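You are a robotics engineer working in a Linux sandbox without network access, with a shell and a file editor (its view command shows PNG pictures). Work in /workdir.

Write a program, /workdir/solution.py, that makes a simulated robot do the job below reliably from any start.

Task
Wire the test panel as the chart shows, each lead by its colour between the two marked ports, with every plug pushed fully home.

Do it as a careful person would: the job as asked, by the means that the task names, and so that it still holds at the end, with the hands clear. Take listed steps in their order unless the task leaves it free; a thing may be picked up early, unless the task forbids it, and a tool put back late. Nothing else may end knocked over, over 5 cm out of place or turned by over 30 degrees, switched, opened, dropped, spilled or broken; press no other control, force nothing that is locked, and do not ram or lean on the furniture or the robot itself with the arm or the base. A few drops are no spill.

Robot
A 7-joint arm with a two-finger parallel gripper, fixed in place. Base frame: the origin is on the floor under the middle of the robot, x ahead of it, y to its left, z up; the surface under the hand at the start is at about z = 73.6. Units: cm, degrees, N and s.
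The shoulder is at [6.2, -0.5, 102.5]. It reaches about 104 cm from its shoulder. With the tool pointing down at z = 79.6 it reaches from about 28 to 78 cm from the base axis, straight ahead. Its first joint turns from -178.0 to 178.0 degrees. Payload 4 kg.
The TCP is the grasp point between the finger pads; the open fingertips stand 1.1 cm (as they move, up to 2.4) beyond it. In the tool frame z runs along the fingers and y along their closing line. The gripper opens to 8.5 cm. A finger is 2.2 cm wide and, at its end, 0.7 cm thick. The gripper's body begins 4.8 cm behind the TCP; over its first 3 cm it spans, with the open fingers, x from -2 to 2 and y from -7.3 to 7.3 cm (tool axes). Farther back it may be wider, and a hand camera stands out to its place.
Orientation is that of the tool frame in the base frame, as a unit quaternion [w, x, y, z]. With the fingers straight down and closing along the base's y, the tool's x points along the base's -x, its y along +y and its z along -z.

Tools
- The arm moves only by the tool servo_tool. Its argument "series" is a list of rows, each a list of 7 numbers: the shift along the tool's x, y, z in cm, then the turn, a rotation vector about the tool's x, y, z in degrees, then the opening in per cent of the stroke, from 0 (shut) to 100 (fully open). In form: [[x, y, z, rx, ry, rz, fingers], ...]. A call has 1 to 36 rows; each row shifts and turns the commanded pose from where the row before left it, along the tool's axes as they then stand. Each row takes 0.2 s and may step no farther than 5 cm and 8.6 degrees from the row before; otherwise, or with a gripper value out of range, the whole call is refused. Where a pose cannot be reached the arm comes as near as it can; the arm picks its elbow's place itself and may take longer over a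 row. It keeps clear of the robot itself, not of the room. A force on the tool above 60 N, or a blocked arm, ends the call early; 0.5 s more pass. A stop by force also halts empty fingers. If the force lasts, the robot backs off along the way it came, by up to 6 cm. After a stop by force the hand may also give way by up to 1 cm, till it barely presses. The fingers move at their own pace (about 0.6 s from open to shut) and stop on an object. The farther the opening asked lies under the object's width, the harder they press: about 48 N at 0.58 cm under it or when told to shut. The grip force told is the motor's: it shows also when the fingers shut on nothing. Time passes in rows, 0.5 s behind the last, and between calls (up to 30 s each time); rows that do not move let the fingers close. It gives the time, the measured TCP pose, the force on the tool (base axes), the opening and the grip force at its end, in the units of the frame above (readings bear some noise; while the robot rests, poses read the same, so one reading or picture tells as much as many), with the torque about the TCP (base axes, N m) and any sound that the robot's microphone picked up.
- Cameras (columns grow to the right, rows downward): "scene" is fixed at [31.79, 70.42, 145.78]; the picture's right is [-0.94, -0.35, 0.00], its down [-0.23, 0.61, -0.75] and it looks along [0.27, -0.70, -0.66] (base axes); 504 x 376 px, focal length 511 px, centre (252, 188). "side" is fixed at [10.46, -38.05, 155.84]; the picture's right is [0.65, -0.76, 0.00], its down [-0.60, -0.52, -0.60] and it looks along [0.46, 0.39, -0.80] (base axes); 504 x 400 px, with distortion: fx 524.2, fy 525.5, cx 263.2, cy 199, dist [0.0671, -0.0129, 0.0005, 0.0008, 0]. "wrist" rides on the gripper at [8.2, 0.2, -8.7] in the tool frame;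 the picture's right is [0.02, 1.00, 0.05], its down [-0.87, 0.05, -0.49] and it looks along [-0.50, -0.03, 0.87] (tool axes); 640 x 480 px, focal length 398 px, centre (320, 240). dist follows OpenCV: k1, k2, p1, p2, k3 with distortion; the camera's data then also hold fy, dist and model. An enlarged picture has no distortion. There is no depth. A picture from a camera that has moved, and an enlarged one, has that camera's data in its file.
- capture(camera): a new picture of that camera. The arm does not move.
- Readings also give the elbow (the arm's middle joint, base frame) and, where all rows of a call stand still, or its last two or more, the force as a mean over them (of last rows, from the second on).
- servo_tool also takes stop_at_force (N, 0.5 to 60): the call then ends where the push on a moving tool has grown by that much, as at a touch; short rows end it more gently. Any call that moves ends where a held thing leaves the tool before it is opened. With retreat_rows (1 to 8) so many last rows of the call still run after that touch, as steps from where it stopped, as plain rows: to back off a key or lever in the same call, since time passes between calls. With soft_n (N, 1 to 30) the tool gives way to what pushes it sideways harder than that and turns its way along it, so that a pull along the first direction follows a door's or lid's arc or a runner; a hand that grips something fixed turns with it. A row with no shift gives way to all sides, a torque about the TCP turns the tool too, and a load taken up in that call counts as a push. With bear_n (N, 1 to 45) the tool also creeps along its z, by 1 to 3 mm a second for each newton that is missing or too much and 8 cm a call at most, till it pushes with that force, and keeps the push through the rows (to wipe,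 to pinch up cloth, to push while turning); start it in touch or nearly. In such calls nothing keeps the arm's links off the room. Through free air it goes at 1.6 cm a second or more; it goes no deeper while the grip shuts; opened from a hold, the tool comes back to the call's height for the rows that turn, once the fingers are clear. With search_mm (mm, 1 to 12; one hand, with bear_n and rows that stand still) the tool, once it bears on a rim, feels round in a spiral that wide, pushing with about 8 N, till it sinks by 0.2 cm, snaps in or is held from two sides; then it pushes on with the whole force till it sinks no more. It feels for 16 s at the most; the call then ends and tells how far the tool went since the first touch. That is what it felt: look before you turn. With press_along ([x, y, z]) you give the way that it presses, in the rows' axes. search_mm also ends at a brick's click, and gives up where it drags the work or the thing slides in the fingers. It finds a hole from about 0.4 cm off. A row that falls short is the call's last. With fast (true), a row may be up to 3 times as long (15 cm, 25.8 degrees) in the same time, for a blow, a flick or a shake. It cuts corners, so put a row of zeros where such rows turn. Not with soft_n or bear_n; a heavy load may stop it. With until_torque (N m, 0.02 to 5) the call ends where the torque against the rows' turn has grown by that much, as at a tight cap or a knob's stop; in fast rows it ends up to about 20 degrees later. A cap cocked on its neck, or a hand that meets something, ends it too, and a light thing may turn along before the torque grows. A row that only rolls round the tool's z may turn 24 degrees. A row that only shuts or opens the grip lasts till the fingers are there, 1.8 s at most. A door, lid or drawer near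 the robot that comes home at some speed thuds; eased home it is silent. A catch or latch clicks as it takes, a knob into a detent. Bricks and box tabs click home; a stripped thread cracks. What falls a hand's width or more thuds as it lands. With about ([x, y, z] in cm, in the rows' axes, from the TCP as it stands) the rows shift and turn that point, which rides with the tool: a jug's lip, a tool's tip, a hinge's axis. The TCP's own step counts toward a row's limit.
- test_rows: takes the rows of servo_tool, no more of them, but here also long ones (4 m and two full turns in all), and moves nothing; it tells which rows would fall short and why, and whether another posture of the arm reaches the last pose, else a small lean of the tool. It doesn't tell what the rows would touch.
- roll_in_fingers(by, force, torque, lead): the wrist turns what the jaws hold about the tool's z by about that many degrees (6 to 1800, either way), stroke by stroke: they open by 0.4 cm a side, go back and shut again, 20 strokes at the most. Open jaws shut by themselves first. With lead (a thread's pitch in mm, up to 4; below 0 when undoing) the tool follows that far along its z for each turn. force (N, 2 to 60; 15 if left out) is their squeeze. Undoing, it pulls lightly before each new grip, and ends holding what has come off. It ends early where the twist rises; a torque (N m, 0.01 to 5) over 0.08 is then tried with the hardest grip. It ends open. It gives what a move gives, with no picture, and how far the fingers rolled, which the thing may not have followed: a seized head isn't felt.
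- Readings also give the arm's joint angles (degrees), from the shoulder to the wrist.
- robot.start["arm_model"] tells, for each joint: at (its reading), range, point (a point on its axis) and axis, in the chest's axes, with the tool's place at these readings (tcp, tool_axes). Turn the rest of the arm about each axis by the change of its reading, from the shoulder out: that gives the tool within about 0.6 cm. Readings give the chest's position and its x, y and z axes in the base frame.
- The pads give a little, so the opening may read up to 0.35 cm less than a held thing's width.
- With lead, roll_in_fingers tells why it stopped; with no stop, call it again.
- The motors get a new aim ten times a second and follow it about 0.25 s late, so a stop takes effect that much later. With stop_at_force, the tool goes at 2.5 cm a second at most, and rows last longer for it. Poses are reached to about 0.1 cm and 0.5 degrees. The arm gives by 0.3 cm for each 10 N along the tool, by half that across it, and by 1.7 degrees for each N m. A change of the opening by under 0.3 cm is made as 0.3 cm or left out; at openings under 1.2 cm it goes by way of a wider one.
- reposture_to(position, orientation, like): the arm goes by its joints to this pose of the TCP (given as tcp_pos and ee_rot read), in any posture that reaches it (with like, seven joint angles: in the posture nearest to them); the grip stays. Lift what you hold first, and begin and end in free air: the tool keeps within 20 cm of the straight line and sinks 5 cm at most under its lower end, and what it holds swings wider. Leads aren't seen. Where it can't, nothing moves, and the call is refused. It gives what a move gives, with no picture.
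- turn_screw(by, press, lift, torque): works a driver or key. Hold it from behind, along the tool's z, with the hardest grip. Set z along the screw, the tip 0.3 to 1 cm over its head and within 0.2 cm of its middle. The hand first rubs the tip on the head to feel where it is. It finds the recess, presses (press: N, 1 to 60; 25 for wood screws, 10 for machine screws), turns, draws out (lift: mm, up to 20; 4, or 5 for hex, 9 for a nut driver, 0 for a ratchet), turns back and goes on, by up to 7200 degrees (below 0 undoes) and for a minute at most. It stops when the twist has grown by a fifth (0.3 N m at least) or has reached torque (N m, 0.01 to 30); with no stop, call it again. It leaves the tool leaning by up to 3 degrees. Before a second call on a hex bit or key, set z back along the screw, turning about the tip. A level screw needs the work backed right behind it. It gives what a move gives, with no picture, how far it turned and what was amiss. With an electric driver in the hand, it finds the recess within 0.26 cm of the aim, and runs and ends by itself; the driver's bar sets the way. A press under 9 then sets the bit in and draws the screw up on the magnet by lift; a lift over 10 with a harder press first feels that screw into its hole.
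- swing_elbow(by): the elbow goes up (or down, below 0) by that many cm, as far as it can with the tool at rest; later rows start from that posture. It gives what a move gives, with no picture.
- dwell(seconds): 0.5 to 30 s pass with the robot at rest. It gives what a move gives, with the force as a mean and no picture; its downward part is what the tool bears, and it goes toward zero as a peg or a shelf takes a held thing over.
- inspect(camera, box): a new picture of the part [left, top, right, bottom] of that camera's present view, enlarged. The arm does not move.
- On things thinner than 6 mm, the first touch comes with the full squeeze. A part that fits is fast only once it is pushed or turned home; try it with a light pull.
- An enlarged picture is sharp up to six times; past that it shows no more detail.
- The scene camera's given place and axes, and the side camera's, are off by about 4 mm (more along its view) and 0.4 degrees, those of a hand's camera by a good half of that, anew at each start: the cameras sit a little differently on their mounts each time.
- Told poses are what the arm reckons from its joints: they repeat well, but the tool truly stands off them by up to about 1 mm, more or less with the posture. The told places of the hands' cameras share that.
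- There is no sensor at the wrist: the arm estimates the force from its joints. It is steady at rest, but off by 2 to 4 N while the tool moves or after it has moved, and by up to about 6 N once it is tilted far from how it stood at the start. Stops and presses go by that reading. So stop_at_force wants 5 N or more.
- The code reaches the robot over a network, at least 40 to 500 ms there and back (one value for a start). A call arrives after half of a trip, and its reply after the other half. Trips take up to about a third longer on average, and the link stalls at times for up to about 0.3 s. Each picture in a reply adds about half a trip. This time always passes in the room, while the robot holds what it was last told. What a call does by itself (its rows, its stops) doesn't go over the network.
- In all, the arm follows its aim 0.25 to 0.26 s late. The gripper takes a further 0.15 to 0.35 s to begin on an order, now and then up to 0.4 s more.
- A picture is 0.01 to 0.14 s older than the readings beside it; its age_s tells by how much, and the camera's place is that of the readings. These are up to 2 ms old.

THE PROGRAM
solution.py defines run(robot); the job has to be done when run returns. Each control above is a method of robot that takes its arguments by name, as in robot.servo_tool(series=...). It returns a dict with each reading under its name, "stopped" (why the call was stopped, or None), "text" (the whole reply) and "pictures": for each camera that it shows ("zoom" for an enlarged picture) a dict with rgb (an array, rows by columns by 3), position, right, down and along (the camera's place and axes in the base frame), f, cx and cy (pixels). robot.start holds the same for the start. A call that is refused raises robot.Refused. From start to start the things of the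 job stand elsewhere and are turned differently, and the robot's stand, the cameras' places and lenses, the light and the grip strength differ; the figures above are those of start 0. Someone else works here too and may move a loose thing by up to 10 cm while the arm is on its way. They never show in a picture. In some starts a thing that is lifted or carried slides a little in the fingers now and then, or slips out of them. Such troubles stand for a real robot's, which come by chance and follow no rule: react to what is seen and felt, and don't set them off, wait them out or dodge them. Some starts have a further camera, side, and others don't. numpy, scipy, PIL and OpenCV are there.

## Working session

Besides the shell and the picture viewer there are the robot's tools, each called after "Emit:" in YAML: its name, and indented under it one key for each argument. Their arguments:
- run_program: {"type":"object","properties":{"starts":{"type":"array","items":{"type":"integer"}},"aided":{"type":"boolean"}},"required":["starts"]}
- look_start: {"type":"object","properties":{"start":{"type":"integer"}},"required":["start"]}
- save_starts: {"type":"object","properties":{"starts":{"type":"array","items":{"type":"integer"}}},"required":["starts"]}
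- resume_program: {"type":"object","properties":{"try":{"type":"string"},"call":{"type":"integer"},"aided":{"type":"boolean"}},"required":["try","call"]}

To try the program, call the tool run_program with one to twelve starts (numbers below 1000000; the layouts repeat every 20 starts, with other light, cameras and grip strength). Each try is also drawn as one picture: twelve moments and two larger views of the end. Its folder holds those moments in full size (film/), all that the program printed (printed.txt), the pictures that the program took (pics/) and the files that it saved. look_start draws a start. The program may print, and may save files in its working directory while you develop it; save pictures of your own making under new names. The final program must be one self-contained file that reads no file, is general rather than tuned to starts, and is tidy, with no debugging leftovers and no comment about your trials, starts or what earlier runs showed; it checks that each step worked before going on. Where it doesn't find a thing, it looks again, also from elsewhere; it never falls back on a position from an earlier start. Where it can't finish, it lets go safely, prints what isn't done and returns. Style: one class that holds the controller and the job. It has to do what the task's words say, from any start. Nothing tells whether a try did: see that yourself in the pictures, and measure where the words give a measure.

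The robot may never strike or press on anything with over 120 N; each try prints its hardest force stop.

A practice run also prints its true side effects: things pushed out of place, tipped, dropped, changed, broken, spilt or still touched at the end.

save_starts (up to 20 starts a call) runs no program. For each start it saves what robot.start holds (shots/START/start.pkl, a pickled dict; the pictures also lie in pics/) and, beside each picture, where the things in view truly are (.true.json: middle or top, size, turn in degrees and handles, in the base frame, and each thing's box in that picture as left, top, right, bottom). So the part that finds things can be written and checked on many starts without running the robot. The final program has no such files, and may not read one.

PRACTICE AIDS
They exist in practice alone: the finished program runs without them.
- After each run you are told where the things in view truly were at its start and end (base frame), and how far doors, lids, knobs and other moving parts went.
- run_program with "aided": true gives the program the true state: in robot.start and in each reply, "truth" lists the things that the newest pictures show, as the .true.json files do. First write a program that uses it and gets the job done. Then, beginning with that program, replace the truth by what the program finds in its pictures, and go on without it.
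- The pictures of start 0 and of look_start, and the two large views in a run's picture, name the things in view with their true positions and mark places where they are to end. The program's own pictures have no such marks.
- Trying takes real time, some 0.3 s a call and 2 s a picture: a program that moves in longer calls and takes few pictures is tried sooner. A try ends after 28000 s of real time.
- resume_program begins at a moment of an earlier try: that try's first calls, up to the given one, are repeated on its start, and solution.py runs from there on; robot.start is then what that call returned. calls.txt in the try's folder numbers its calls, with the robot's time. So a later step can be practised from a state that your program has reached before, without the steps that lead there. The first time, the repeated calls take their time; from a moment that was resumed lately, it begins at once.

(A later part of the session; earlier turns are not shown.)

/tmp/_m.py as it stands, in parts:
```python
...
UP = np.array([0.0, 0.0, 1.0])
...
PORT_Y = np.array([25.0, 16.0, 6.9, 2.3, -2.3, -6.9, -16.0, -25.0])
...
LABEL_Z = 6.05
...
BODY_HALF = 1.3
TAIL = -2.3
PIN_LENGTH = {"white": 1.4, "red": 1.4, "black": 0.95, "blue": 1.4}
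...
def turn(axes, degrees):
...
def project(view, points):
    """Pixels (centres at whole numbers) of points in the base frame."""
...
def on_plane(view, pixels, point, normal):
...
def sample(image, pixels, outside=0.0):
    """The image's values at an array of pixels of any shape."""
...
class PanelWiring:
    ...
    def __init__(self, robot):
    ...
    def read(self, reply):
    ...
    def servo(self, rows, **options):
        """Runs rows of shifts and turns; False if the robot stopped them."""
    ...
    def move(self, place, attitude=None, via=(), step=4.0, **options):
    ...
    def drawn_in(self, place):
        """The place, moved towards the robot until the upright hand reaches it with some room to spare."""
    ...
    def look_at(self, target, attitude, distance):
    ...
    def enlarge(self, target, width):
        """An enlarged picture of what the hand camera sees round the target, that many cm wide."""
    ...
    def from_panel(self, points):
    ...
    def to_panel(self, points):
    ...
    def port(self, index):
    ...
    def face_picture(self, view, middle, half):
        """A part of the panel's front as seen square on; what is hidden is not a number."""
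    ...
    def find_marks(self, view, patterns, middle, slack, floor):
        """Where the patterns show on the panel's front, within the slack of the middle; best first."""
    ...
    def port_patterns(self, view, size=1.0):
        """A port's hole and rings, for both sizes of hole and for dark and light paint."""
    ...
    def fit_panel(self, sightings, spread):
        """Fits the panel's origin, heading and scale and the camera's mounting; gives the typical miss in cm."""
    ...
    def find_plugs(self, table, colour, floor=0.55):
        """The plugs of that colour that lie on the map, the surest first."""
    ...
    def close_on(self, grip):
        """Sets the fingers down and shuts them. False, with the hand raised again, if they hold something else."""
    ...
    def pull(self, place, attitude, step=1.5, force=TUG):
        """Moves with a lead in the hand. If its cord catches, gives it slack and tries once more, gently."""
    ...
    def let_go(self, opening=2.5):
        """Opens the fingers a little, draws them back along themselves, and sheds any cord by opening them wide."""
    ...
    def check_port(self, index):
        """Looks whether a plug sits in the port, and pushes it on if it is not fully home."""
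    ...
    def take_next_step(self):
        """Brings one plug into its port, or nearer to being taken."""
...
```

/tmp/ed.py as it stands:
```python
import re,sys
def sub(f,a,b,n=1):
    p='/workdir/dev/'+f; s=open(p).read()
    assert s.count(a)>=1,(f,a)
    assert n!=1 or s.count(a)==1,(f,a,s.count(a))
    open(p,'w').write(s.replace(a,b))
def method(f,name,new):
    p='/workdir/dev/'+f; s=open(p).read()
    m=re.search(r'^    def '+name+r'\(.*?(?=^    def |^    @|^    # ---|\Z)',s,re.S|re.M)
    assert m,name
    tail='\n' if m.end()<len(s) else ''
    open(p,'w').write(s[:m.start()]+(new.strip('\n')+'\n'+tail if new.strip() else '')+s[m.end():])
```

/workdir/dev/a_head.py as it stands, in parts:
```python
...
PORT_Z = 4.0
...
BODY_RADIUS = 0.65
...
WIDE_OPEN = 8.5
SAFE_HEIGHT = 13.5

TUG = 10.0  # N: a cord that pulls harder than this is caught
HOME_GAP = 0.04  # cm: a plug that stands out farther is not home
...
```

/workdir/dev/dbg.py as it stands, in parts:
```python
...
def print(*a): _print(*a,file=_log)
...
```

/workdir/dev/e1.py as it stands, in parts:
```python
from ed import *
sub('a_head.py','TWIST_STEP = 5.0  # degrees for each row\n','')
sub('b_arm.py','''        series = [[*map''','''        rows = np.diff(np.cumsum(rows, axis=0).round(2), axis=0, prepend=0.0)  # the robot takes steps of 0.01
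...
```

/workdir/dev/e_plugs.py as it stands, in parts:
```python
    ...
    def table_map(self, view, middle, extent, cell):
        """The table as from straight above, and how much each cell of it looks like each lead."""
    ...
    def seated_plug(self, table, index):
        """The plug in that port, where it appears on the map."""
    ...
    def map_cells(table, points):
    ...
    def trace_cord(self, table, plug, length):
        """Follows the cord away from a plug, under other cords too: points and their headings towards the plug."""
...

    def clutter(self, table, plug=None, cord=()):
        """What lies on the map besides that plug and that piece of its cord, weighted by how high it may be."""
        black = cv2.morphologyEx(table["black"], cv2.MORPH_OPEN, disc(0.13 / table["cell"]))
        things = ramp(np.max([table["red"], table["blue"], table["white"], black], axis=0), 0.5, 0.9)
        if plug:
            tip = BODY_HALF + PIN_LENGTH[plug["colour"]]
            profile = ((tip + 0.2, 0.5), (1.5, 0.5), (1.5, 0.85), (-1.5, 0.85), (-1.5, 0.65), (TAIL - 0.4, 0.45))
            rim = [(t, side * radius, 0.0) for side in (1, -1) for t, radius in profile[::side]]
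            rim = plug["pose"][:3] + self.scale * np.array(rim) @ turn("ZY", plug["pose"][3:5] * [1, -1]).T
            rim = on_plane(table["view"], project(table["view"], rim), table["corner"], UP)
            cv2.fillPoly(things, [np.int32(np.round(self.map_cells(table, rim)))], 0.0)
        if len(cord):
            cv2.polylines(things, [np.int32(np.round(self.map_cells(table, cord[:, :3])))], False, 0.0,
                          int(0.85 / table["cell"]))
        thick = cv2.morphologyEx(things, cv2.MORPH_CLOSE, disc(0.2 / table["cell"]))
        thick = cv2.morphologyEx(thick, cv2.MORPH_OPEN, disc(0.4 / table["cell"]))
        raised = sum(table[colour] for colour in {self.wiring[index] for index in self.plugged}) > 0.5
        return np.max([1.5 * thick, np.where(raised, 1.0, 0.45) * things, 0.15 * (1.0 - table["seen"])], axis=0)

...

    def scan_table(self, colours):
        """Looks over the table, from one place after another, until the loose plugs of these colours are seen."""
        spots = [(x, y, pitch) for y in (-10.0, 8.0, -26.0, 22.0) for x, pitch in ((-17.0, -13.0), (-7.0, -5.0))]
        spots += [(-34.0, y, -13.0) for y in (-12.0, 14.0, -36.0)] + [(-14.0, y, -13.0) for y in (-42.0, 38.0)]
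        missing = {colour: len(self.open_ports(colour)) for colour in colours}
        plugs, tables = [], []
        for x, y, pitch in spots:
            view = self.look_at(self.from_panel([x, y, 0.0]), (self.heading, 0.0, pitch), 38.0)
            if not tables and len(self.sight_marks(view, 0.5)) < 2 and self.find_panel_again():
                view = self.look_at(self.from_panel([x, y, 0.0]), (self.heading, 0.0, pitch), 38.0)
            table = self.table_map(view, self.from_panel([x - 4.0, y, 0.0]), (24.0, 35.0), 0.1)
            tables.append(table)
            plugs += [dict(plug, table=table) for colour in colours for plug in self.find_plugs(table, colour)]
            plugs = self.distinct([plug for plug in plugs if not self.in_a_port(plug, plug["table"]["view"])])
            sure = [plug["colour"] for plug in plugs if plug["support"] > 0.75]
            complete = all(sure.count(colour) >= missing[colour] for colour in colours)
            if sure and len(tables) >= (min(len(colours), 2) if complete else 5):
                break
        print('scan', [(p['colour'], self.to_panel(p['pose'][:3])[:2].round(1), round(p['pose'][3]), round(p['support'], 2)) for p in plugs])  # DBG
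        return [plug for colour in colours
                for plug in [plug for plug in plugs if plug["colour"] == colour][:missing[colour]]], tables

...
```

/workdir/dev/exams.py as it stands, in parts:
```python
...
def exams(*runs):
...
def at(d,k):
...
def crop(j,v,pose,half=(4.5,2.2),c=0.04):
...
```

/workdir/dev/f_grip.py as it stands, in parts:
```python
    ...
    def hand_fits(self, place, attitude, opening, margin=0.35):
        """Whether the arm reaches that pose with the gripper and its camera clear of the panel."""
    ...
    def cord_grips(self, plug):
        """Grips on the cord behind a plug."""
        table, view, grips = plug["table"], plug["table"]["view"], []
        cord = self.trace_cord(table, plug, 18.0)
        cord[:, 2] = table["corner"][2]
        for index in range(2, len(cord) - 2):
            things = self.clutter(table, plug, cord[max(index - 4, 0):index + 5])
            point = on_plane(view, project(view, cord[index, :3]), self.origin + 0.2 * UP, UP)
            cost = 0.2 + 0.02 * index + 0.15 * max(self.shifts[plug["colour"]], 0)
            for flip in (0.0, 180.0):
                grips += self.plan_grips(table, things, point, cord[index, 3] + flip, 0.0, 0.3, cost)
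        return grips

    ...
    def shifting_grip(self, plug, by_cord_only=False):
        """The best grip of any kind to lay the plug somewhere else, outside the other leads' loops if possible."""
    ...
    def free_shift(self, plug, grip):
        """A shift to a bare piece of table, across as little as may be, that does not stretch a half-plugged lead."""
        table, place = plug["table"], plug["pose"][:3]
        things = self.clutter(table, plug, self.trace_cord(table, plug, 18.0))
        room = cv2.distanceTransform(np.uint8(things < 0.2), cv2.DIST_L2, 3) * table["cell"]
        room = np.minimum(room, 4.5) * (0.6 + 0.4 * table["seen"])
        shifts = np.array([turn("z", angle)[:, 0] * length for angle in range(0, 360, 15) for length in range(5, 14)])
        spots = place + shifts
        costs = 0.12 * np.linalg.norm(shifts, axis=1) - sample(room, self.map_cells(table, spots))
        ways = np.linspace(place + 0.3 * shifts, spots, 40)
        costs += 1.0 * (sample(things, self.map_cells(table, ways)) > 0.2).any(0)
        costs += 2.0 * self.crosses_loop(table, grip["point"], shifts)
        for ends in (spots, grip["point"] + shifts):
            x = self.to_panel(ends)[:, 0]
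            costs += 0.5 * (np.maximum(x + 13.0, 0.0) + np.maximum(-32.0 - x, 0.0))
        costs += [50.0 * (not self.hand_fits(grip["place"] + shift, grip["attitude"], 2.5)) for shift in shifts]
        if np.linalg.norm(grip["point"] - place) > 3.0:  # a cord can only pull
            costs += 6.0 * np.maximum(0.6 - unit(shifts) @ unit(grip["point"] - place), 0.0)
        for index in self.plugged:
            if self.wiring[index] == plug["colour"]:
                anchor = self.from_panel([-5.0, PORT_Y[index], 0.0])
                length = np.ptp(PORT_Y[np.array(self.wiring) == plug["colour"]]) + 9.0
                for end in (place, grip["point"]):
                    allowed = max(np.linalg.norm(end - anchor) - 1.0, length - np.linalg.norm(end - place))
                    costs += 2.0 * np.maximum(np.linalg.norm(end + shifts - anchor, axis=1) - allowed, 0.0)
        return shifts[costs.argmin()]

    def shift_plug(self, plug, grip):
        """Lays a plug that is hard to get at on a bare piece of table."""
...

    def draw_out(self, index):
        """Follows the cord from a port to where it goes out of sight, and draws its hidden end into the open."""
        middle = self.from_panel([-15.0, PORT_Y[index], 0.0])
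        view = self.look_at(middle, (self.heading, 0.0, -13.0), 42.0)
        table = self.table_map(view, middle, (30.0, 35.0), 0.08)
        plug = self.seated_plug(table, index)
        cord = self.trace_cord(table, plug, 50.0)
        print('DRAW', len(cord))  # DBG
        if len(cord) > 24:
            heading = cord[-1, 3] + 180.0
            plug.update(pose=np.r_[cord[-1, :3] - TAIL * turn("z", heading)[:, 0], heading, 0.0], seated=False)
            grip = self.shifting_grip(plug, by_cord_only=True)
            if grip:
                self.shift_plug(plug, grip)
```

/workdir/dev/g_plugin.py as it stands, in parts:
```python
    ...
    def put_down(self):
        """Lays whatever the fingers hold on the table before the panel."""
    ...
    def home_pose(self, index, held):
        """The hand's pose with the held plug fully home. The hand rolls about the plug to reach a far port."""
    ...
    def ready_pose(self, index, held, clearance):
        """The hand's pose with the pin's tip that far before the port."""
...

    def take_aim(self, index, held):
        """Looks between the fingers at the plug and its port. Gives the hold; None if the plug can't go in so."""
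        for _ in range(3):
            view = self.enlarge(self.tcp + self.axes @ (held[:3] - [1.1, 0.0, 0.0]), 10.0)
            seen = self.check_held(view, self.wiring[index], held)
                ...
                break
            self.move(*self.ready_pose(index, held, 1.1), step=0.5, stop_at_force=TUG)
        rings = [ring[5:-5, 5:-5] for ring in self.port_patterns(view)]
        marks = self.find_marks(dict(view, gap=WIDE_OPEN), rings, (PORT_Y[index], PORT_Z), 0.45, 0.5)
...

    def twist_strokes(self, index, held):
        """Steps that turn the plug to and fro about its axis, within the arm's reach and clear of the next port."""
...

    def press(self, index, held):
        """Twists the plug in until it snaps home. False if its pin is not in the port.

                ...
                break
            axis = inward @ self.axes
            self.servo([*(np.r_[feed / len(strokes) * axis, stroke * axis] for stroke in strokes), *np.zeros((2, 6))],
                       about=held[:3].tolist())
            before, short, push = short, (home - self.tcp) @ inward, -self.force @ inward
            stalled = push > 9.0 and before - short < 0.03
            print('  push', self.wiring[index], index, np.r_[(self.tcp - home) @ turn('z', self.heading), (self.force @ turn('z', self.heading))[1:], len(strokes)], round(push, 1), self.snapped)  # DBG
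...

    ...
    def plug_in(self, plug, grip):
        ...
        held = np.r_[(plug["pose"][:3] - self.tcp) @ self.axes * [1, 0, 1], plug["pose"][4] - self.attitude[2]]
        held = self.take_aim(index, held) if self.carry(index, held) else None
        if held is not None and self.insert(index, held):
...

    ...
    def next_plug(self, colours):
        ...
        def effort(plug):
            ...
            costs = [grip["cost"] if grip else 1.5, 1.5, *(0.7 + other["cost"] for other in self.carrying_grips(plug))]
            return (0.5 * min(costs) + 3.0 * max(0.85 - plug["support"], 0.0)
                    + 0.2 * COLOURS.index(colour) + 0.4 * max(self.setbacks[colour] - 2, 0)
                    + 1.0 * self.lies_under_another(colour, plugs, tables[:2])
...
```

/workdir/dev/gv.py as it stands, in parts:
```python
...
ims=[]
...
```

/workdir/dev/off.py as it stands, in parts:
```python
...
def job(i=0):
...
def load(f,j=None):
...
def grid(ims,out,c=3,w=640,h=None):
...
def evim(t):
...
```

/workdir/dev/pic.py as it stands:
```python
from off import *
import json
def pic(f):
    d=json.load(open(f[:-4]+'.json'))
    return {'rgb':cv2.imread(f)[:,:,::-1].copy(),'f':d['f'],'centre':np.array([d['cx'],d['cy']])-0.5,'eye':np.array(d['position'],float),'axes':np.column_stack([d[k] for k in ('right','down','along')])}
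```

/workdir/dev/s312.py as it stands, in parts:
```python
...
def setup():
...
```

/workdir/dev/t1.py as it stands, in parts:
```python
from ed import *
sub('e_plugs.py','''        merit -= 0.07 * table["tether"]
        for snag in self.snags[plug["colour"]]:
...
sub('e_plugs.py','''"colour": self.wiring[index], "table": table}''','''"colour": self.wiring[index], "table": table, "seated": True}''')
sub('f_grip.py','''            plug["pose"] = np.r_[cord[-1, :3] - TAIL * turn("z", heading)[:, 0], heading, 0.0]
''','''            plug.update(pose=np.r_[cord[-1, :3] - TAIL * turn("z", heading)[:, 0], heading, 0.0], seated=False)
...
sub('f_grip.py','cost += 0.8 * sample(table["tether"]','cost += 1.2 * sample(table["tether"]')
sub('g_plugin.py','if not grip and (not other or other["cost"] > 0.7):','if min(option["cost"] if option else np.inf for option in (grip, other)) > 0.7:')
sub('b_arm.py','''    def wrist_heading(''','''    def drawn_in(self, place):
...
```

View /workdir/v/a.jpg

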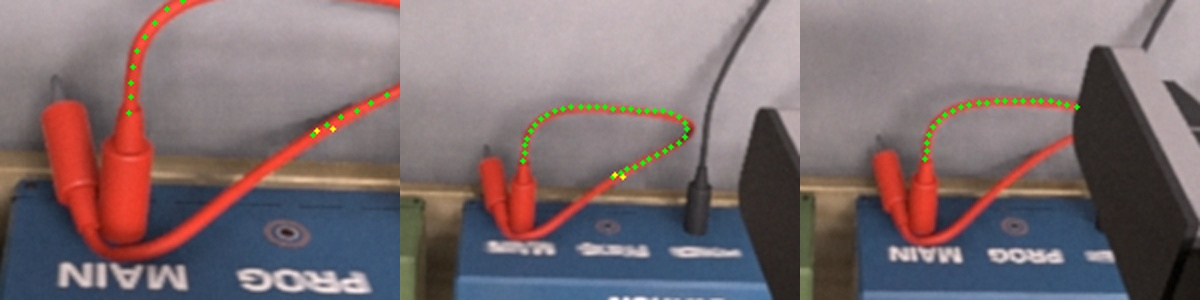

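View /workdir/v/b.jpg

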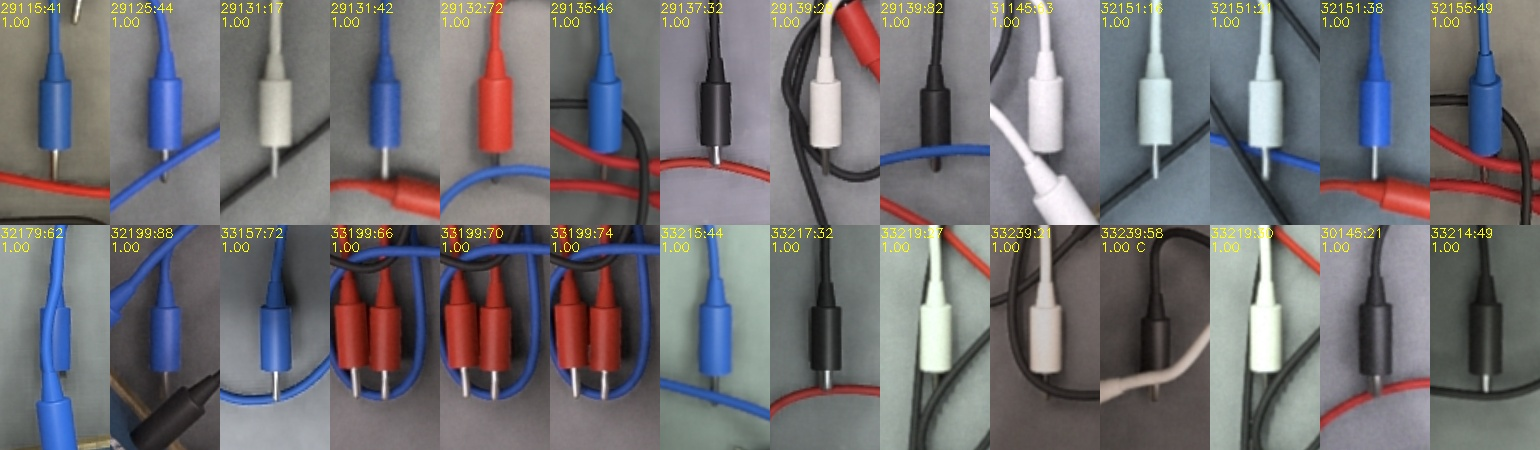

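```bash
cd /workdir && cat dev/restore.py mkx; cat > /tmp/e.py <<'EOF'
from ed import *
sub('e_plugs.py', '''    def scan_table(self, colours):''', '''    def pin_crossed(self, plug):
        """Whether a cord runs across the plug's pin, so that it might be lifted on it."""
        table, pose, things = plug["table"], plug["pose"], self.clutter(plug["table"])
        beside = np.mgrid[0.3:PIN_LENGTH[plug["colour"]] + 0.3:0.05, -0.55:0.55:2j, 0:0:1j][..., 0].transpose(1, 2, 0)
        beside = pose[:3] + self.scale * (beside + [BODY_HALF, 0, 0]) @ turn("ZY", pose[3:5] * [1, -1]).T
        beside = on_plane(table["view"], project(table["view"], beside), table["corner"], UP)
        return (sample(things, self.map_cells(table, beside)) > 0.2).sum(0).min() >= 2

    def scan_table(self, colours):''')
sub('e_plugs.py', '''    def clutter(self, table''', '''    def cord_behind(self, plug):
        return plug["cord"] if "cord" in plug else self.trace_cord(plug["table"], plug, 18.0)

    def clutter(self, table''')
sub('f_grip.py', '''        cord = self.trace_cord(table, plug, 18.0)
        cord[:, 2]''', '''        cord = self.cord_behind(plug)
        cord[:, 2]''')
sub('f_grip.py', '''self.clutter(table, plug, self.trace_cord(table, plug, 18.0))''', '''self.clutter(table, plug, self.cord_behind(plug))''')
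method('f_grip.py','draw_out','''
    def draw_out(self, index):
        """Follows the cord from a port to where it goes out of sight, and draws its hidden end into the open."""
        for x in (-15.0, -2.0):
            middle = self.from_panel([x, PORT_Y[index], 0.0])
            view = self.look_at(middle, (self.heading, 0.0, -13.0), 42.0)
            table = self.table_map(view, middle, (30.0, 35.0), 0.08)
            plug = self.seated_plug(table, index)
            cord = self.trace_cord(table, plug, 50.0)
            if (self.to_panel(cord[:, :3])[:, 0] < -15.0).any():
                break
        print('DRAW', len(cord))  # DBG
        if len(cord) > 24:
            cord = cord[::-1][:36] + [0.0, 0.0, 0.0, 180.0]
            pose = np.r_[cord[0, :3] - TAIL * turn("z", cord[0, 3])[:, 0], cord[0, 3], 0.0]
            plug.update(pose=pose, cord=cord, seated=False)
            grip = self.shifting_grip(plug, by_cord_only=True)
            if grip:
                self.shift_plug(plug, grip)
''')
sub('g_plugin.py', '''        held = self.take_aim(index, held) if self.carry''', '''        clear = self.tcp - 2.3 * turn("z", plug["pose"][3])[:, 0] + 0.2 * UP
        if self.pin_crossed(plug) and self.hand_fits(clear, self.attitude, self.gap):
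            print('PINX')  # DBG
            self.move(clear, step=0.5, stop_at_force=7.0)
        held = self.take_aim(index, held) if self.carry''')
sub('g_plugin.py', '''            return (0.5 * min(costs) + 3.0 * max(0.85 - plug["support"], 0.0)
''', '''            return (0.5 * min(costs) + 3.0 * max(0.85 - plug["support"], 0.0) + 0.15 * self.pin_crossed(plug)
''')
EOF
./py /tmp/e.py; sed -n '205,222p' runs/034_start312/calls.txt | tr '\n' ';'; grep -n "CAUGHT" dev/brief.py br br2 | cut -c1-250
```

```text
def _load(d, n):
    w = _pk.load(open('/workdir/%s/v%03d.pkl' % (d, n), 'rb')); w['rgb'] = cv2.imdecode(w['png'], 1); return w
def restore(robot, d, n):
    j = Dbg.__new__(Dbg); r = Tap(robot)
    start = dict(robot.start)
    if 'wrist' not in start.get('pictures', {}): start.update(r.capture(camera='wrist'))
    if 'arm_model' not in start: start['arm_model'] = _pk.load(open('/workdir/shots/0/start.pkl', 'rb'))['arm_model']
    r.start = start
    j.__init__(r)
    k = next(k for k in range(8, 30) if _load(d, k)['state']['mount_error'].any() and np.abs(_load(d, k)['state']['mount_error']).max() > 0.01)
    j.__dict__.update({a: b for a, b in _load(d, k)['state'].items() if a in ('origin', 'heading', 'scale', 'mount_error')})
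    views = [j.corrected(_load(d, i), j.mount_error) for i in range(k - 8, k)]
    inward = turn("z", j.heading)[:, 0]
    for index, y in enumerate(PORT_Y):
        lines = [j.port(index) - view["eye"] for view in views]
        for best in np.argsort([-(line @ inward) / (line @ line) for line in lines]):
            label = j.face_picture(views[best], (y, LABEL_Z), (50, 18))
            if not np.isnan(label).any():
                j.labels[index] = label
                break
    j.__dict__.update({a: b for a, b in _load(d, n)['state'].items() if a != 'attitude'})
    return j
#!/bin/bash
cd /workdir; cat dev/[a-z]_*.py dev/dbg.py dev/restore.py dev/xbase.py dev/$1.py > solution.py; python3 -m py_compile solution.py; date
205 552.3 s servo_tool;206 553.4 s servo_tool;207 555.5 s servo_tool;208 556.9 s servo_tool;209 559.6 s servo_tool;210 561.6 s servo_tool;211 562.5 s servo_tool;212 562.7 s capture;213 564.7 s servo_tool;214 565.0 s capture;215 566.6 s servo_tool;216 566.9 s capture;217 570.0 s servo_tool;218 570.2 s capture;219 571.9 s servo_tool;220 572.1 s capture;221 576.1 s servo_tool;222 576.3 s capture;
```

```bash
cd /workdir && cat > /tmp/st.py <<'EOF'
from s312 import *
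j,hv=setup()
views=[hv(n) for n in ('004','006','009','011','014','017','019','022')]
inward = turn("z", j.heading)[:, 0]
for index, y in enumerate(PORT_Y):
    lines = [j.port(index) - view["eye"] for view in views]
    for best in np.argsort([-(line @ inward) / (line @ line) for line in lines]):
        label = j.face_picture(views[best], (y, LABEL_Z), (50, 18))
        if not np.isnan(label).any():
            j.labels[index] = label; break
pickle.dump({k:getattr(j,k) for k in ('origin','heading','scale','mount_error','labels','wiring')},open('v/state312.pkl','wb'))
v=hv('206'); t=j.table_map(v,on_plane(v,[320,200],j.origin,UP),(18.,18.),0.06)
print([j.pin_crossed(dict(p,table=t)) for p in j.find_plugs(t,'red')])
v=hv('200'); t=j.table_map(v,on_plane(v,[320,200],j.origin,UP),(24.,35.),0.1)
print([j.pin_crossed(dict(p,table=t)) for p in j.find_plugs(t,'red')+j.find_plugs(t,'blue')])
from exams import *
import collections
C=collections.Counter()
for d,k,c,pose in exams('03[2-3]_*'):
    j,v=at(d,k); j.plugged={}; t=j.table_map(v,pose[:3],(7.,7.),0.06)
    C[c,bool(j.pin_crossed({'table':t,'pose':pose,'colour':c}))]+=1
print(C)
EOF
./py /tmp/st.py; cat > dev/x2.py <<'EOF'
def run(robot):
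    j = Dbg.__new__(Dbg); r = Tap(robot)
    start = dict(robot.start)
    if 'wrist' not in start.get('pictures', {}): start.update(r.capture(camera='wrist'))
    if 'arm_model' not in start: start['arm_model'] = _pk.load(open('/workdir/shots/0/start.pkl', 'rb'))['arm_model']
    r.start = start
    j.__init__(r)
    j.__dict__.update(_pk.load(open('/workdir/v/state312.pkl','rb')))
    j.plugged = {i: 0.0 for i in (0,1,2,3,5)}
    for n in range(8):
        print('=== round', n, sorted(j.plugged), 'call', r.calls)
        j.take_next_step()
        if 6 in j.plugged: break
    j.check_port(5)
EOF
./mk x2; sed -i 's/CAUGHT\\|/CAUGHT\\|PINX\\|/' br3; cat dev/brief.py | tail -12 | cut -c1-200
```

```text
[False, False]
[False, False, False, False]
Counter({('blue', False): 66, ('red', False): 66, ('white', False): 60, ('black', False): 58, ('blue', True): 15, ('white', True): 10, ('red', True): 6, ('black', True): 4})
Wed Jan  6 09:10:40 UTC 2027
        elif l.startswith('gap'): a=l.split(); cur+=' ok'+a[1] if -0.15<float(a[3])<0.03 and float(a[4])>0.75 else ' gap%s=%.2f/%s'%(a[1],float(a[3]),a[4])
        elif l.startswith('scan'): cur+=' s%d'%l.count('array')
        elif l.startswith('chart'): cur+=' chart%d'%(l.count("'")//2)
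        elif l.startswith('survey'): cur+=' survey %s %.3f'%(l.split()[1],float(l.split()[2]))
        elif l.startswith('held'):
            m=re.search(r"array\(\[(.*)\]\)",l)
            if m:
                x=[float(a) for a in m.group(1).split(',')]
                if max(map(abs,x[:3]))>0.22 or abs(x[4]-x[5])>3: cur+=' H%s(%.1f,%.1f,%.1f,%.0f)'%(l.split()[2],*x[:3],x[4]-x[5])
        elif l.startswith(('efforts','  rel','  #')): pass
        else: cur+=' '+l[:40]
    print(cur)
```

Emit:
resume_program:
  try: "034_start312"
  call: 212

```text
start 312: the program ran to its end; ended at 1241 s after 351 calls; force stops 0; side effects: none; picture: runs/035_start312/film.png
truly, at the start (base frame, cm): black patch lead middle [49.1, 8.1, 74.7]; black patch plug middle [44.7, 21.3, 75.0], turned -171.0 degrees; black patch plug middle [48.7, 21.9, 75.0], turned -171.0 degrees; white patch lead middle [53.6, 7.8, 75.1]; white patch plug middle [52.1, 18.5, 75.0], turned -175.0 degrees; white patch plug middle [55.2, 15.8, 75.0], turned -165.0 degrees; red patch lead middle [48.0, 31.6, 75.3]; red patch plug middle [39.8, 24.5, 75.1], turned -32.0 degrees; red patch plug middle [43.7, 29.7, 75.0], turned -178.0 degrees; blue patch lead middle [38.0, -6.2, 74.7]; blue patch plug middle [34.2, 9.3, 75.0], turned 160.0 degrees; blue patch plug middle [36.0, 4.1, 75.0], turned -151.0 degrees; test panel middle [67.2, 31.9, 79.0], turned -84.0 degrees; wiring chart middle [86.7, 31.8, 88.1], turned -84.0 degrees
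truly, at the end (base frame, cm): black patch lead middle [46.3, 44.6, 75.8]; black patch plug middle [56.9, 58.0, 78.6], turned 94.0 degrees; black patch plug middle [59.4, 33.7, 78.7], turned 94.0 degrees; white patch lead middle [50.6, 43.4, 77.0]; white patch plug middle [58.2, 48.3, 78.7], turned -84.0 degrees; white patch plug middle [59.2, 38.6, 78.7], turned 95.0 degrees; red patch lead middle [57.4, 28.2, 77.2]; red patch plug middle [60.3, 21.7, 76.6], turned 150.0 degrees; red patch plug middle [60.8, 23.8, 78.7], turned 91.0 degrees; blue patch lead middle [54.2, 10.8, 76.2]; blue patch plug middle [62.8, 4.3, 78.7], turned 95.0 degrees; blue patch plug middle [60.2, 28.7, 78.7], turned 96.0 degrees; test panel middle [67.4, 32.0, 79.0], turned -84.0 degrees; wiring chart middle [86.7, 31.8, 88.1], turned -84.0 degrees
```

```bash
cd /workdir && ./br runs/035_start312 | cut -c1-200; cat > /tmp/st.py <<'EOF'
from s312 import *
j,hv=setup()
v=hv('206'); t=j.table_map(v,on_plane(v,[320,200],j.origin,UP),(18.,18.),0.06); ims=[]
for p in j.find_plugs(t,'red'):
    print(p['pose']); ims.append(crop(j,v,p['pose']))
ims.append(evim(t)[200:400,180:420])
v=hv('204'); ims.append(v['rgb'][100:300,50:600])
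grid(ims,'v/a.jpg',4,360)
EOF
./py /tmp/st.py; ./py dev/gv.py 035 4 400 312:0,1,4,5
```

```text
##### runs/035_start312

r0 c0 v1: POSTURE POSTURE s0 T(0.2,0.0,0.2) ok5 DRAW 40 shift [-9. -4.] 9 G(2.5,4.3)
r1 c40 v17: POSTURE s0 ok5 DRAW 40 shift [-9. -4.] 9 G(3.2,0.3) CAUGHT CAUGHT TUG
r2 c87 v33: s2 ex-blue P(4 n4 max7) ok4
r3 c124 v42: s1 ex-blue P(7 n5 max7) ok7
r4 c154 v47: POSTURE s0 gap5=0.20/0.77 P(5 n5 max13 end-0.1 NO) gap5=-0.26/0.79 DRAW 36 shift [-12.   1.] 6 covered OVER G(2.6,0.0) CAUGHT CAUGHT TUG
r5 c216 v64: POSTURE s0 gap5=-0.27/0.81 DRAW 36 shift [-11.   1.] 6 covered OVER G(3.3,0.1) CAUGHT CAUGHT TUG
r6 c262 v80: POSTURE s0 gap5=-0.24/0.76 DRAW 39 shift [-7. -3.] 9 covered G(1.9,-0.0)
r7 c303 v96: POSTURE s0 gap5=-0.27/0.79 DRAW 36 shift [-8. -4.] 8 covered G(2.6,0.2) CAUGHT CAUGHT TUG ok5
[ 39.328  26.215  75.018 212.334  -0.14 ]Traceback (most recent call last):
  File "/tmp/st.py", line 5, in <module>
    print(p['pose']); ims.append(crop(j,v,p['pose']))
                                 ^^^^
NameError: name 'crop' is not defined
```

View /workdir/v/a.jpg

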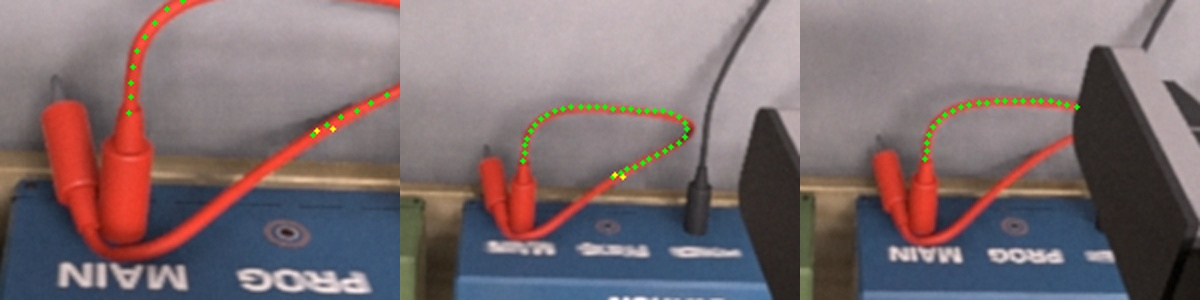

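View /workdir/v/m.jpg

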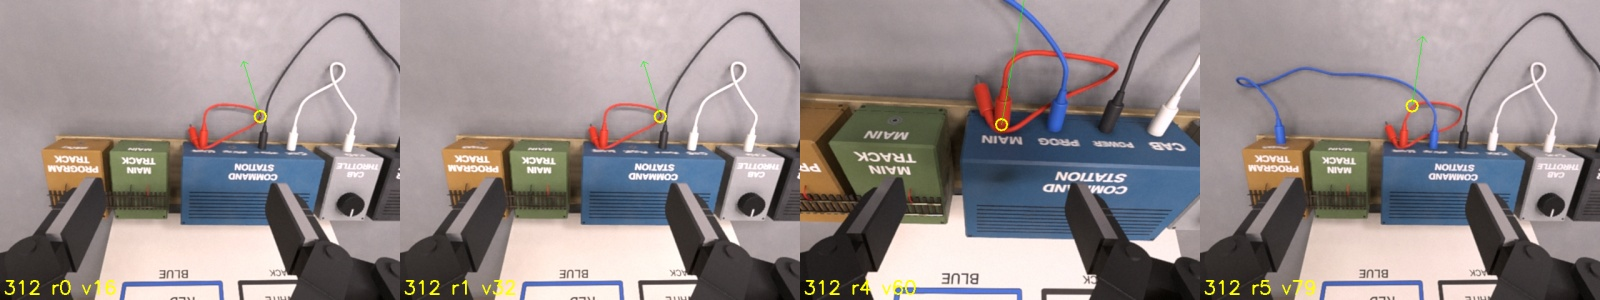

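```bash
cd /workdir && sed -i '1a from exams import crop' /tmp/st.py && ./py /tmp/st.py
```

```text
[ 39.328  26.215  75.018 212.334  -0.14 ]
[ 43.743  29.468  75.021 270.672   0.015]
```

View /workdir/v/a.jpg

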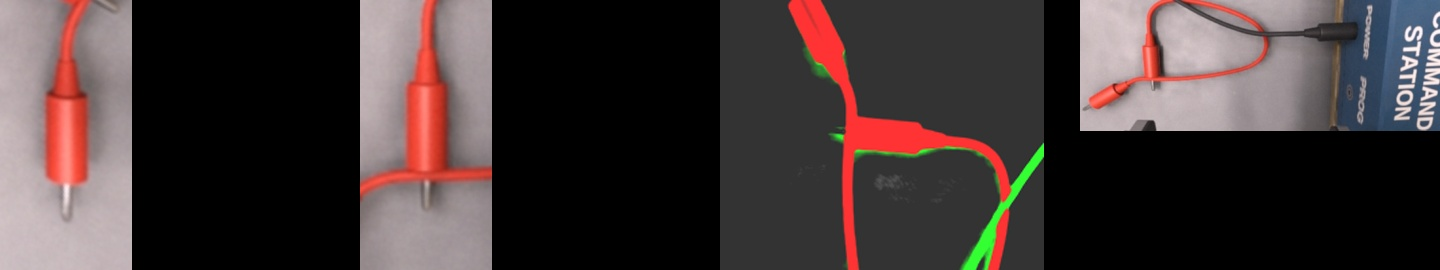

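```bash
cd /workdir && cat > /tmp/e.py <<'EOF'
from ed import *
method('e_plugs.py','pin_crossed','''
    def pin_crossed(self, plug):
        """Whether a cord runs across the plug's pin, so that it might be lifted on it."""
        table, pose, tip = plug["table"], plug["pose"], BODY_HALF + PIN_LENGTH[plug["colour"]]
        beside = np.linspace((1.0, 0.95, 0.0), (tip + 0.3, 0.45, 0.0), 40)[:, None] * [(1, 1, 1), (1, -1, 1)]
        beside = pose[:3] + self.scale * beside @ turn("ZY", pose[3:5] * [1, -1]).T
        beside = on_plane(table["view"], project(table["view"], beside), table["corner"], UP)
        return (sample(self.clutter(table), self.map_cells(table, beside)) > 0.2).sum(0).min() >= 2
''')
sub('a_head.py','''SAFE_HEIGHT = 13.5
''','''SAFE_HEIGHT = 13.5
REAR_HOLD = np.array([-0.9, 0.0, 1.75, -10.0])  # how the fingers hold a plug that sits in a port
''')
sub('g_plugin.py','''    def press(self, index, held):''','''    def twist(self, held, strokes, feed):
        """Runs the strokes while the plug goes that far into the panel. Gives the push on it at their end."""
        inward = turn("z", self.heading)[:, 0]
        axis = inward @ self.axes
        self.servo([*(np.r_[feed / len(strokes) * axis, stroke * axis] for stroke in strokes), *np.zeros((2, 6))],
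                   about=held[:3].tolist())
        return -self.force @ inward

    def press(self, index, held):''')
sub('g_plugin.py','''            axis = inward @ self.axes
            self.servo([*(np.r_[feed / len(strokes) * axis, stroke * axis] for stroke in strokes), *np.zeros((2, 6))],
                       about=held[:3].tolist())
            before, short, push = short, (home - self.tcp) @ inward, -self.force @ inward
''','''            push = self.twist(held, strokes, feed)
            before, short = short, (home - self.tcp) @ inward
''')
method('g_plugin.py','reseat','''
    def close_on_seated(self, index, gap):
        """Takes the plug that stands that far out of the port by its rear end."""
        home, attitude = self.home_pose(index, REAR_HOLD)
        return self.close_on({"place": home - gap * turn("z", self.heading)[:, 0], "attitude": attitude, "opening": 2.8,
                              "width": 2 * BODY_RADIUS * self.scale, "point": self.port(index)})

    def reseat(self, index, gap):
        self.snapped = False
        if self.close_on_seated(index, gap):
            self.press(index, REAR_HOLD)
            self.let_go()

    def unplug(self, index):
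        """Twists a plug out again and draws its lead into the open, so that the other end can be got at."""
        if not self.close_on_seated(index, max(self.plugged[index], 0.0)):
            return
        start, back, strokes = self.tcp, -turn("z", self.heading)[:, 0], self.twist_strokes(index, REAR_HOLD)
        ready, tug = self.ready_pose(index, REAR_HOLD, 1.1)[0], 0.0
        for _ in range(24):
            tug = -self.twist(REAR_HOLD, strokes, -np.clip((15.0 - tug) / 20.0, 0.0, 0.25))
            print('  out', (self.tcp - start) @ back, tug)  # DBG
            if (ready - self.tcp) @ back < 0.0:
                break
        if (ready - self.tcp) @ back < 0.0 and self.sight_port(index, self.look_between_fingers(REAR_HOLD)):
            print('UNPLUGGED')  # DBG
            self.pull(self.drawn_in(self.tcp + 24.0 * back + 2.0 * UP), self.attitude * [1, 0, 0], step=0.3, force=7.0)
            self.put_down()
        else:
            print('STUCK')  # DBG
            self.move(start, step=0.3, stop_at_force=TUG + max(tug, 0.0))
            self.let_go()
        self.check_port(index)
''')
sub('g_plugin.py','''    def take_aim(self, index, held):''','''    def look_between_fingers(self, held):
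        return self.enlarge(self.tcp + self.axes @ (held[:3] - [1.1, 0.0, 0.0]), 10.0)

    def sight_port(self, index, view):
        """Whether the empty port shows between the fingers. If so, the panel's place is corrected by it."""
        rings = [ring[5:-5, 5:-5] for ring in self.port_patterns(view)]
        marks = self.find_marks(dict(view, gap=WIDE_OPEN), rings, (PORT_Y[index], PORT_Z), 0.45, 0.5)
        print('  # port', index, [(m['place'] - (PORT_Y[index], PORT_Z), m['score']) for m in marks])  # DBG
        if marks:
            self.fit_panel([(view, (0.0, PORT_Y[index], PORT_Z), marks[0]["pixel"])], [0.2, 0.2, 0.01, 0.0, 0.0, 0.0])
        return bool(marks)

    def take_aim(self, index, held):''')
s=open('/workdir/dev/g_plugin.py').read()
a=s.index('    def take_aim'); h,t=s[:a],s[a:]
t=t.replace('view = self.enlarge(self.tcp + self.axes @ (held[:3] - [1.1, 0.0, 0.0]), 10.0)','view = self.look_between_fingers(held)',1)
b=t.index('        rings = [ring[5:-5'); c=t.index('    def twist_strokes')
t=t[:b]+'''        if self.sight_port(index, view):
            return held
        # The port is hidden or beyond the picture's edge: then its last measured place has to do.
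        in_picture = project(view, self.port(index) + 0.85 * UP)[1] < len(view["rgb"]) - 1
        print(('NOPORT%d' if in_picture else 'BLIND%d') % view['n'])  # DBG
        return held if abs(held[3]) < 15.0 and (index == self.last_port_seen or not in_picture) else None

'''+t[c:]
open('/workdir/dev/g_plugin.py','w').write(h+t)
sub('x2.py','''    for n in range(8):''','''    j.check_port(5); j.unplug(5)
    for n in range(4):''')
EOF
./py /tmp/e.py; cat > /tmp/st.py <<'EOF'
from s312 import *
j,hv=setup()
v=hv('206'); t=j.table_map(v,on_plane(v,[320,200],j.origin,UP),(18.,18.),0.06)
print([j.pin_crossed(dict(p,table=t)) for p in j.find_plugs(t,'red')])
v=hv('200'); t=j.table_map(v,on_plane(v,[320,200],j.origin,UP),(24.,35.),0.1)
print([j.pin_crossed(dict(p,table=t)) for p in j.find_plugs(t,'red')+j.find_plugs(t,'blue')])
from exams import *
C=collections.Counter()
for d,k,c,pose in exams('03[2-3]_*'):
    j,v=at(d,k); j.plugged={}; t=j.table_map(v,pose[:3],(7.,7.),0.06)
    C[c,bool(j.pin_crossed({'table':t,'pose':pose,'colour':c}))]+=1
print(C)
EOF
./py /tmp/st.py; ./mk x2
```

```text
[False, True]
[False, True, False, False]
Counter({('red', False): 66, ('blue', False): 64, ('white', False): 61, ('black', False): 55, ('blue', True): 17, ('white', True): 9, ('black', True): 7, ('red', True): 6})
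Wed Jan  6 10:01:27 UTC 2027
```

Emit:
resume_program:
  try: "034_start312"
  call: 212

```text
start 312: the program ran to its end; ended at 1031 s after 166 calls; force stops 0; side effects: none; picture: runs/036_start312/film.png
truly, at the start (base frame, cm): black patch lead middle [49.1, 8.1, 74.7]; black patch plug middle [44.7, 21.3, 75.0], turned -171.0 degrees; black patch plug middle [48.7, 21.9, 75.0], turned -171.0 degrees; white patch lead middle [53.6, 7.8, 75.1]; white patch plug middle [52.1, 18.5, 75.0], turned -175.0 degrees; white patch plug middle [55.2, 15.8, 75.0], turned -165.0 degrees; red patch lead middle [48.0, 31.6, 75.3]; red patch plug middle [39.8, 24.5, 75.1], turned -32.0 degrees; red patch plug middle [43.7, 29.7, 75.0], turned -178.0 degrees; blue patch lead middle [38.0, -6.2, 74.7]; blue patch plug middle [34.2, 9.3, 75.0], turned 160.0 degrees; blue patch plug middle [36.0, 4.1, 75.0], turned -151.0 degrees; test panel middle [67.2, 31.9, 79.0], turned -84.0 degrees; wiring chart middle [86.7, 31.8, 88.1], turned -84.0 degrees
truly, at the end (base frame, cm): black patch lead middle [46.2, 44.8, 75.9]; black patch plug middle [56.9, 58.0, 78.6], turned 94.0 degrees; black patch plug middle [59.5, 33.6, 78.6], turned 94.0 degrees; white patch lead middle [50.7, 43.4, 77.0]; white patch plug middle [58.2, 48.3, 78.7], turned -84.0 degrees; white patch plug middle [59.2, 38.6, 78.7], turned 95.0 degrees; red patch lead middle [59.8, 15.5, 78.3]; red patch plug middle [61.6, 14.0, 78.7], turned -81.0 degrees; red patch plug middle [60.8, 23.8, 78.7], turned 96.0 degrees; blue patch lead middle [38.0, -6.2, 74.7]; blue patch plug middle [34.2, 9.3, 75.0], turned 160.0 degrees; blue patch plug middle [36.0, 4.1, 75.0],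 turned -151.0 degrees; test panel middle [67.4, 32.0, 79.0], turned -84.0 degrees; wiring chart middle [86.7, 31.8, 88.1], turned -84.0 degrees
```

```bash
cd /workdir && ./br runs/036_start312 | cut -c1-500; grep "^  out\|# port" runs/036_start312/log.txt | awk '{printf "%.2f/%.1f ", $2, $3}'
```

```text
##### runs/036_start312
 T(0.2,-0.0,0.2) ok5 G(0.0,0.2)   out 0.0010225908912640334 2.1317709948   out 0.1203935267724503 3.9585793782143   out 0.33338302812958837 5.396803222940   out 0.7871595830316278 1.1119020875107 HEARD:pop   out 1.0577893705468342 1.4177720269009   out 1.4182256908954738 -0.627532406143   out 1.7036376799345532 0.1348127971006   out 1.9084464541615775 -1.038444743885   out 2.226024689876022 0.13015350663891   out 2.4349238276681033 -0.105042398351   out 2.7147569332046877 0.8209173474949 UNPLUGG
r0 c30 v4: s4 ex-red P(5 n4 max8) ok5
r1 c62 v10: s1 ex-red shift [-5. -4.] 2
r2 c79 v13: s1 ex-red shift [-1.  8.] 4 covered G(0.5,0.0)
r3 c96 v16: s1 ex-red P(6 n8 max10 end0.2 NO) gap6=0.15/0.93 P(6 n6 max10 end-0.0 NO) gap6=0.19/0.94 P(6 n7 max11 end-0.1 NO) gap6=0.19/0.92 ok5
0.00/2.1 0.12/4.0 0.33/5.4 0.79/1.1 1.06/1.4 1.42/-0.6 1.70/0.1 1.91/-1.0 2.23/0.1 2.43/-0.1 2.71/0.8 0.00/5.0 0.00/5.0 0.00/6.0 
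```

```bash
cd /workdir && grep "push red 6\|view\|^held\|PINX" runs/036_start312/log.txt | tail -34 | sed 's/  */ /g' | cut -c1-110; cat > /tmp/v.py <<'EOF'
from off import *
j=job(12); ims=[]
for k in (19,20,21,23):
    v=load(f'runs/036_start312/v{k:03d}.pkl',j); im=v['rgb']
    if k>20:
        c=project(v,j.port(6)).astype(int); im=im[max(c[1]-150,0):c[1]+60,c[0]-100:c[0]+180]
    ims.append(im)
grid(ims,'v/a.jpg',4,400)
EOF
./py /tmp/v.py
```

```text
 view 12 call 68
 view 13 call 81
 view 14 call 83
 view 15 call 85
 view 16 call 98
 view 17 call 100
 view 18 call 102
 view 19 call 112
held red 19 [-1.244 0.006 1.9 -4.292] None
 push red 6 [-0.368 0.032 -0.027 -0.387 -3. 21. ] 4.1 False
 push red 6 [-0.287 0.034 -0.047 -0.069 -1.4 21. ] 7.1 False
 push red 6 [-0.043 -0.032 0.013 0.471 -1.9 21. ] -2.3 False
 push red 6 [-0.032 -0.023 0.033 -0.675 1.2 21. ] 4.2 False
 push red 6 [ 0.128 -0.029 -0.017 -0.025 -1.5 21. ] 1.7 False
 push red 6 [ 0.179 -0.024 -0.017 -0.412 0. 21. ] 5.8 False
 push red 6 [ 0.209 -0.027 0.003 -0.551 -0.2 21. ] 9.3 False
 push red 6 [ 0.24 -0.02 0.003 -0.997 0.8 21. ] 9.9 False
 view 20 call 129
 push red 6 [-0.12 -0.035 0.087 -2.529 -1.1 21. ] 4.7 False
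 push red 6 [-0.099 -0.027 0.097 -1.873 0.6 21. ] 7.1 False
 push red 6 [-0.089 -0.028 0.087 -2.806 1.8 21. ] 7.8 False
 push red 6 [-0.069 -0.03 0.097 -2.669 1.8 21. ] 7.2 False
 push red 6 [-0.048 -0.022 0.107 -2.682 2.9 21. ] 9.0 False
 push red 6 [-0.03 -0.034 0.087 -3.128 2.1 21. ] 9.6 False
 view 21 call 146
 push red 6 [-0.168 -0.037 0.049 -2.375 -0.1 21. ] 5.2 False
 push red 6 [-0.148 -0.029 0.059 -1.372 1. 21. ] 7.1 False
 push red 6 [-0.137 -0.021 0.059 -1.718 1.6 21. ] 7.6 False
 push red 6 [-0.126 -0.012 0.049 -2.199 2.2 21. ] 6.9 False
 push red 6 [-0.119 -0.043 0.079 -2.551 2.9 21. ] 8.3 False
 push red 6 [-0.099 -0.045 0.059 -2.411 2.4 21. ] 10.6 False
 push red 6 [-0.078 -0.037 0.069 -2.364 1.8 21. ] 10.1 False
 view 22 call 164
 view 23 call 166
```

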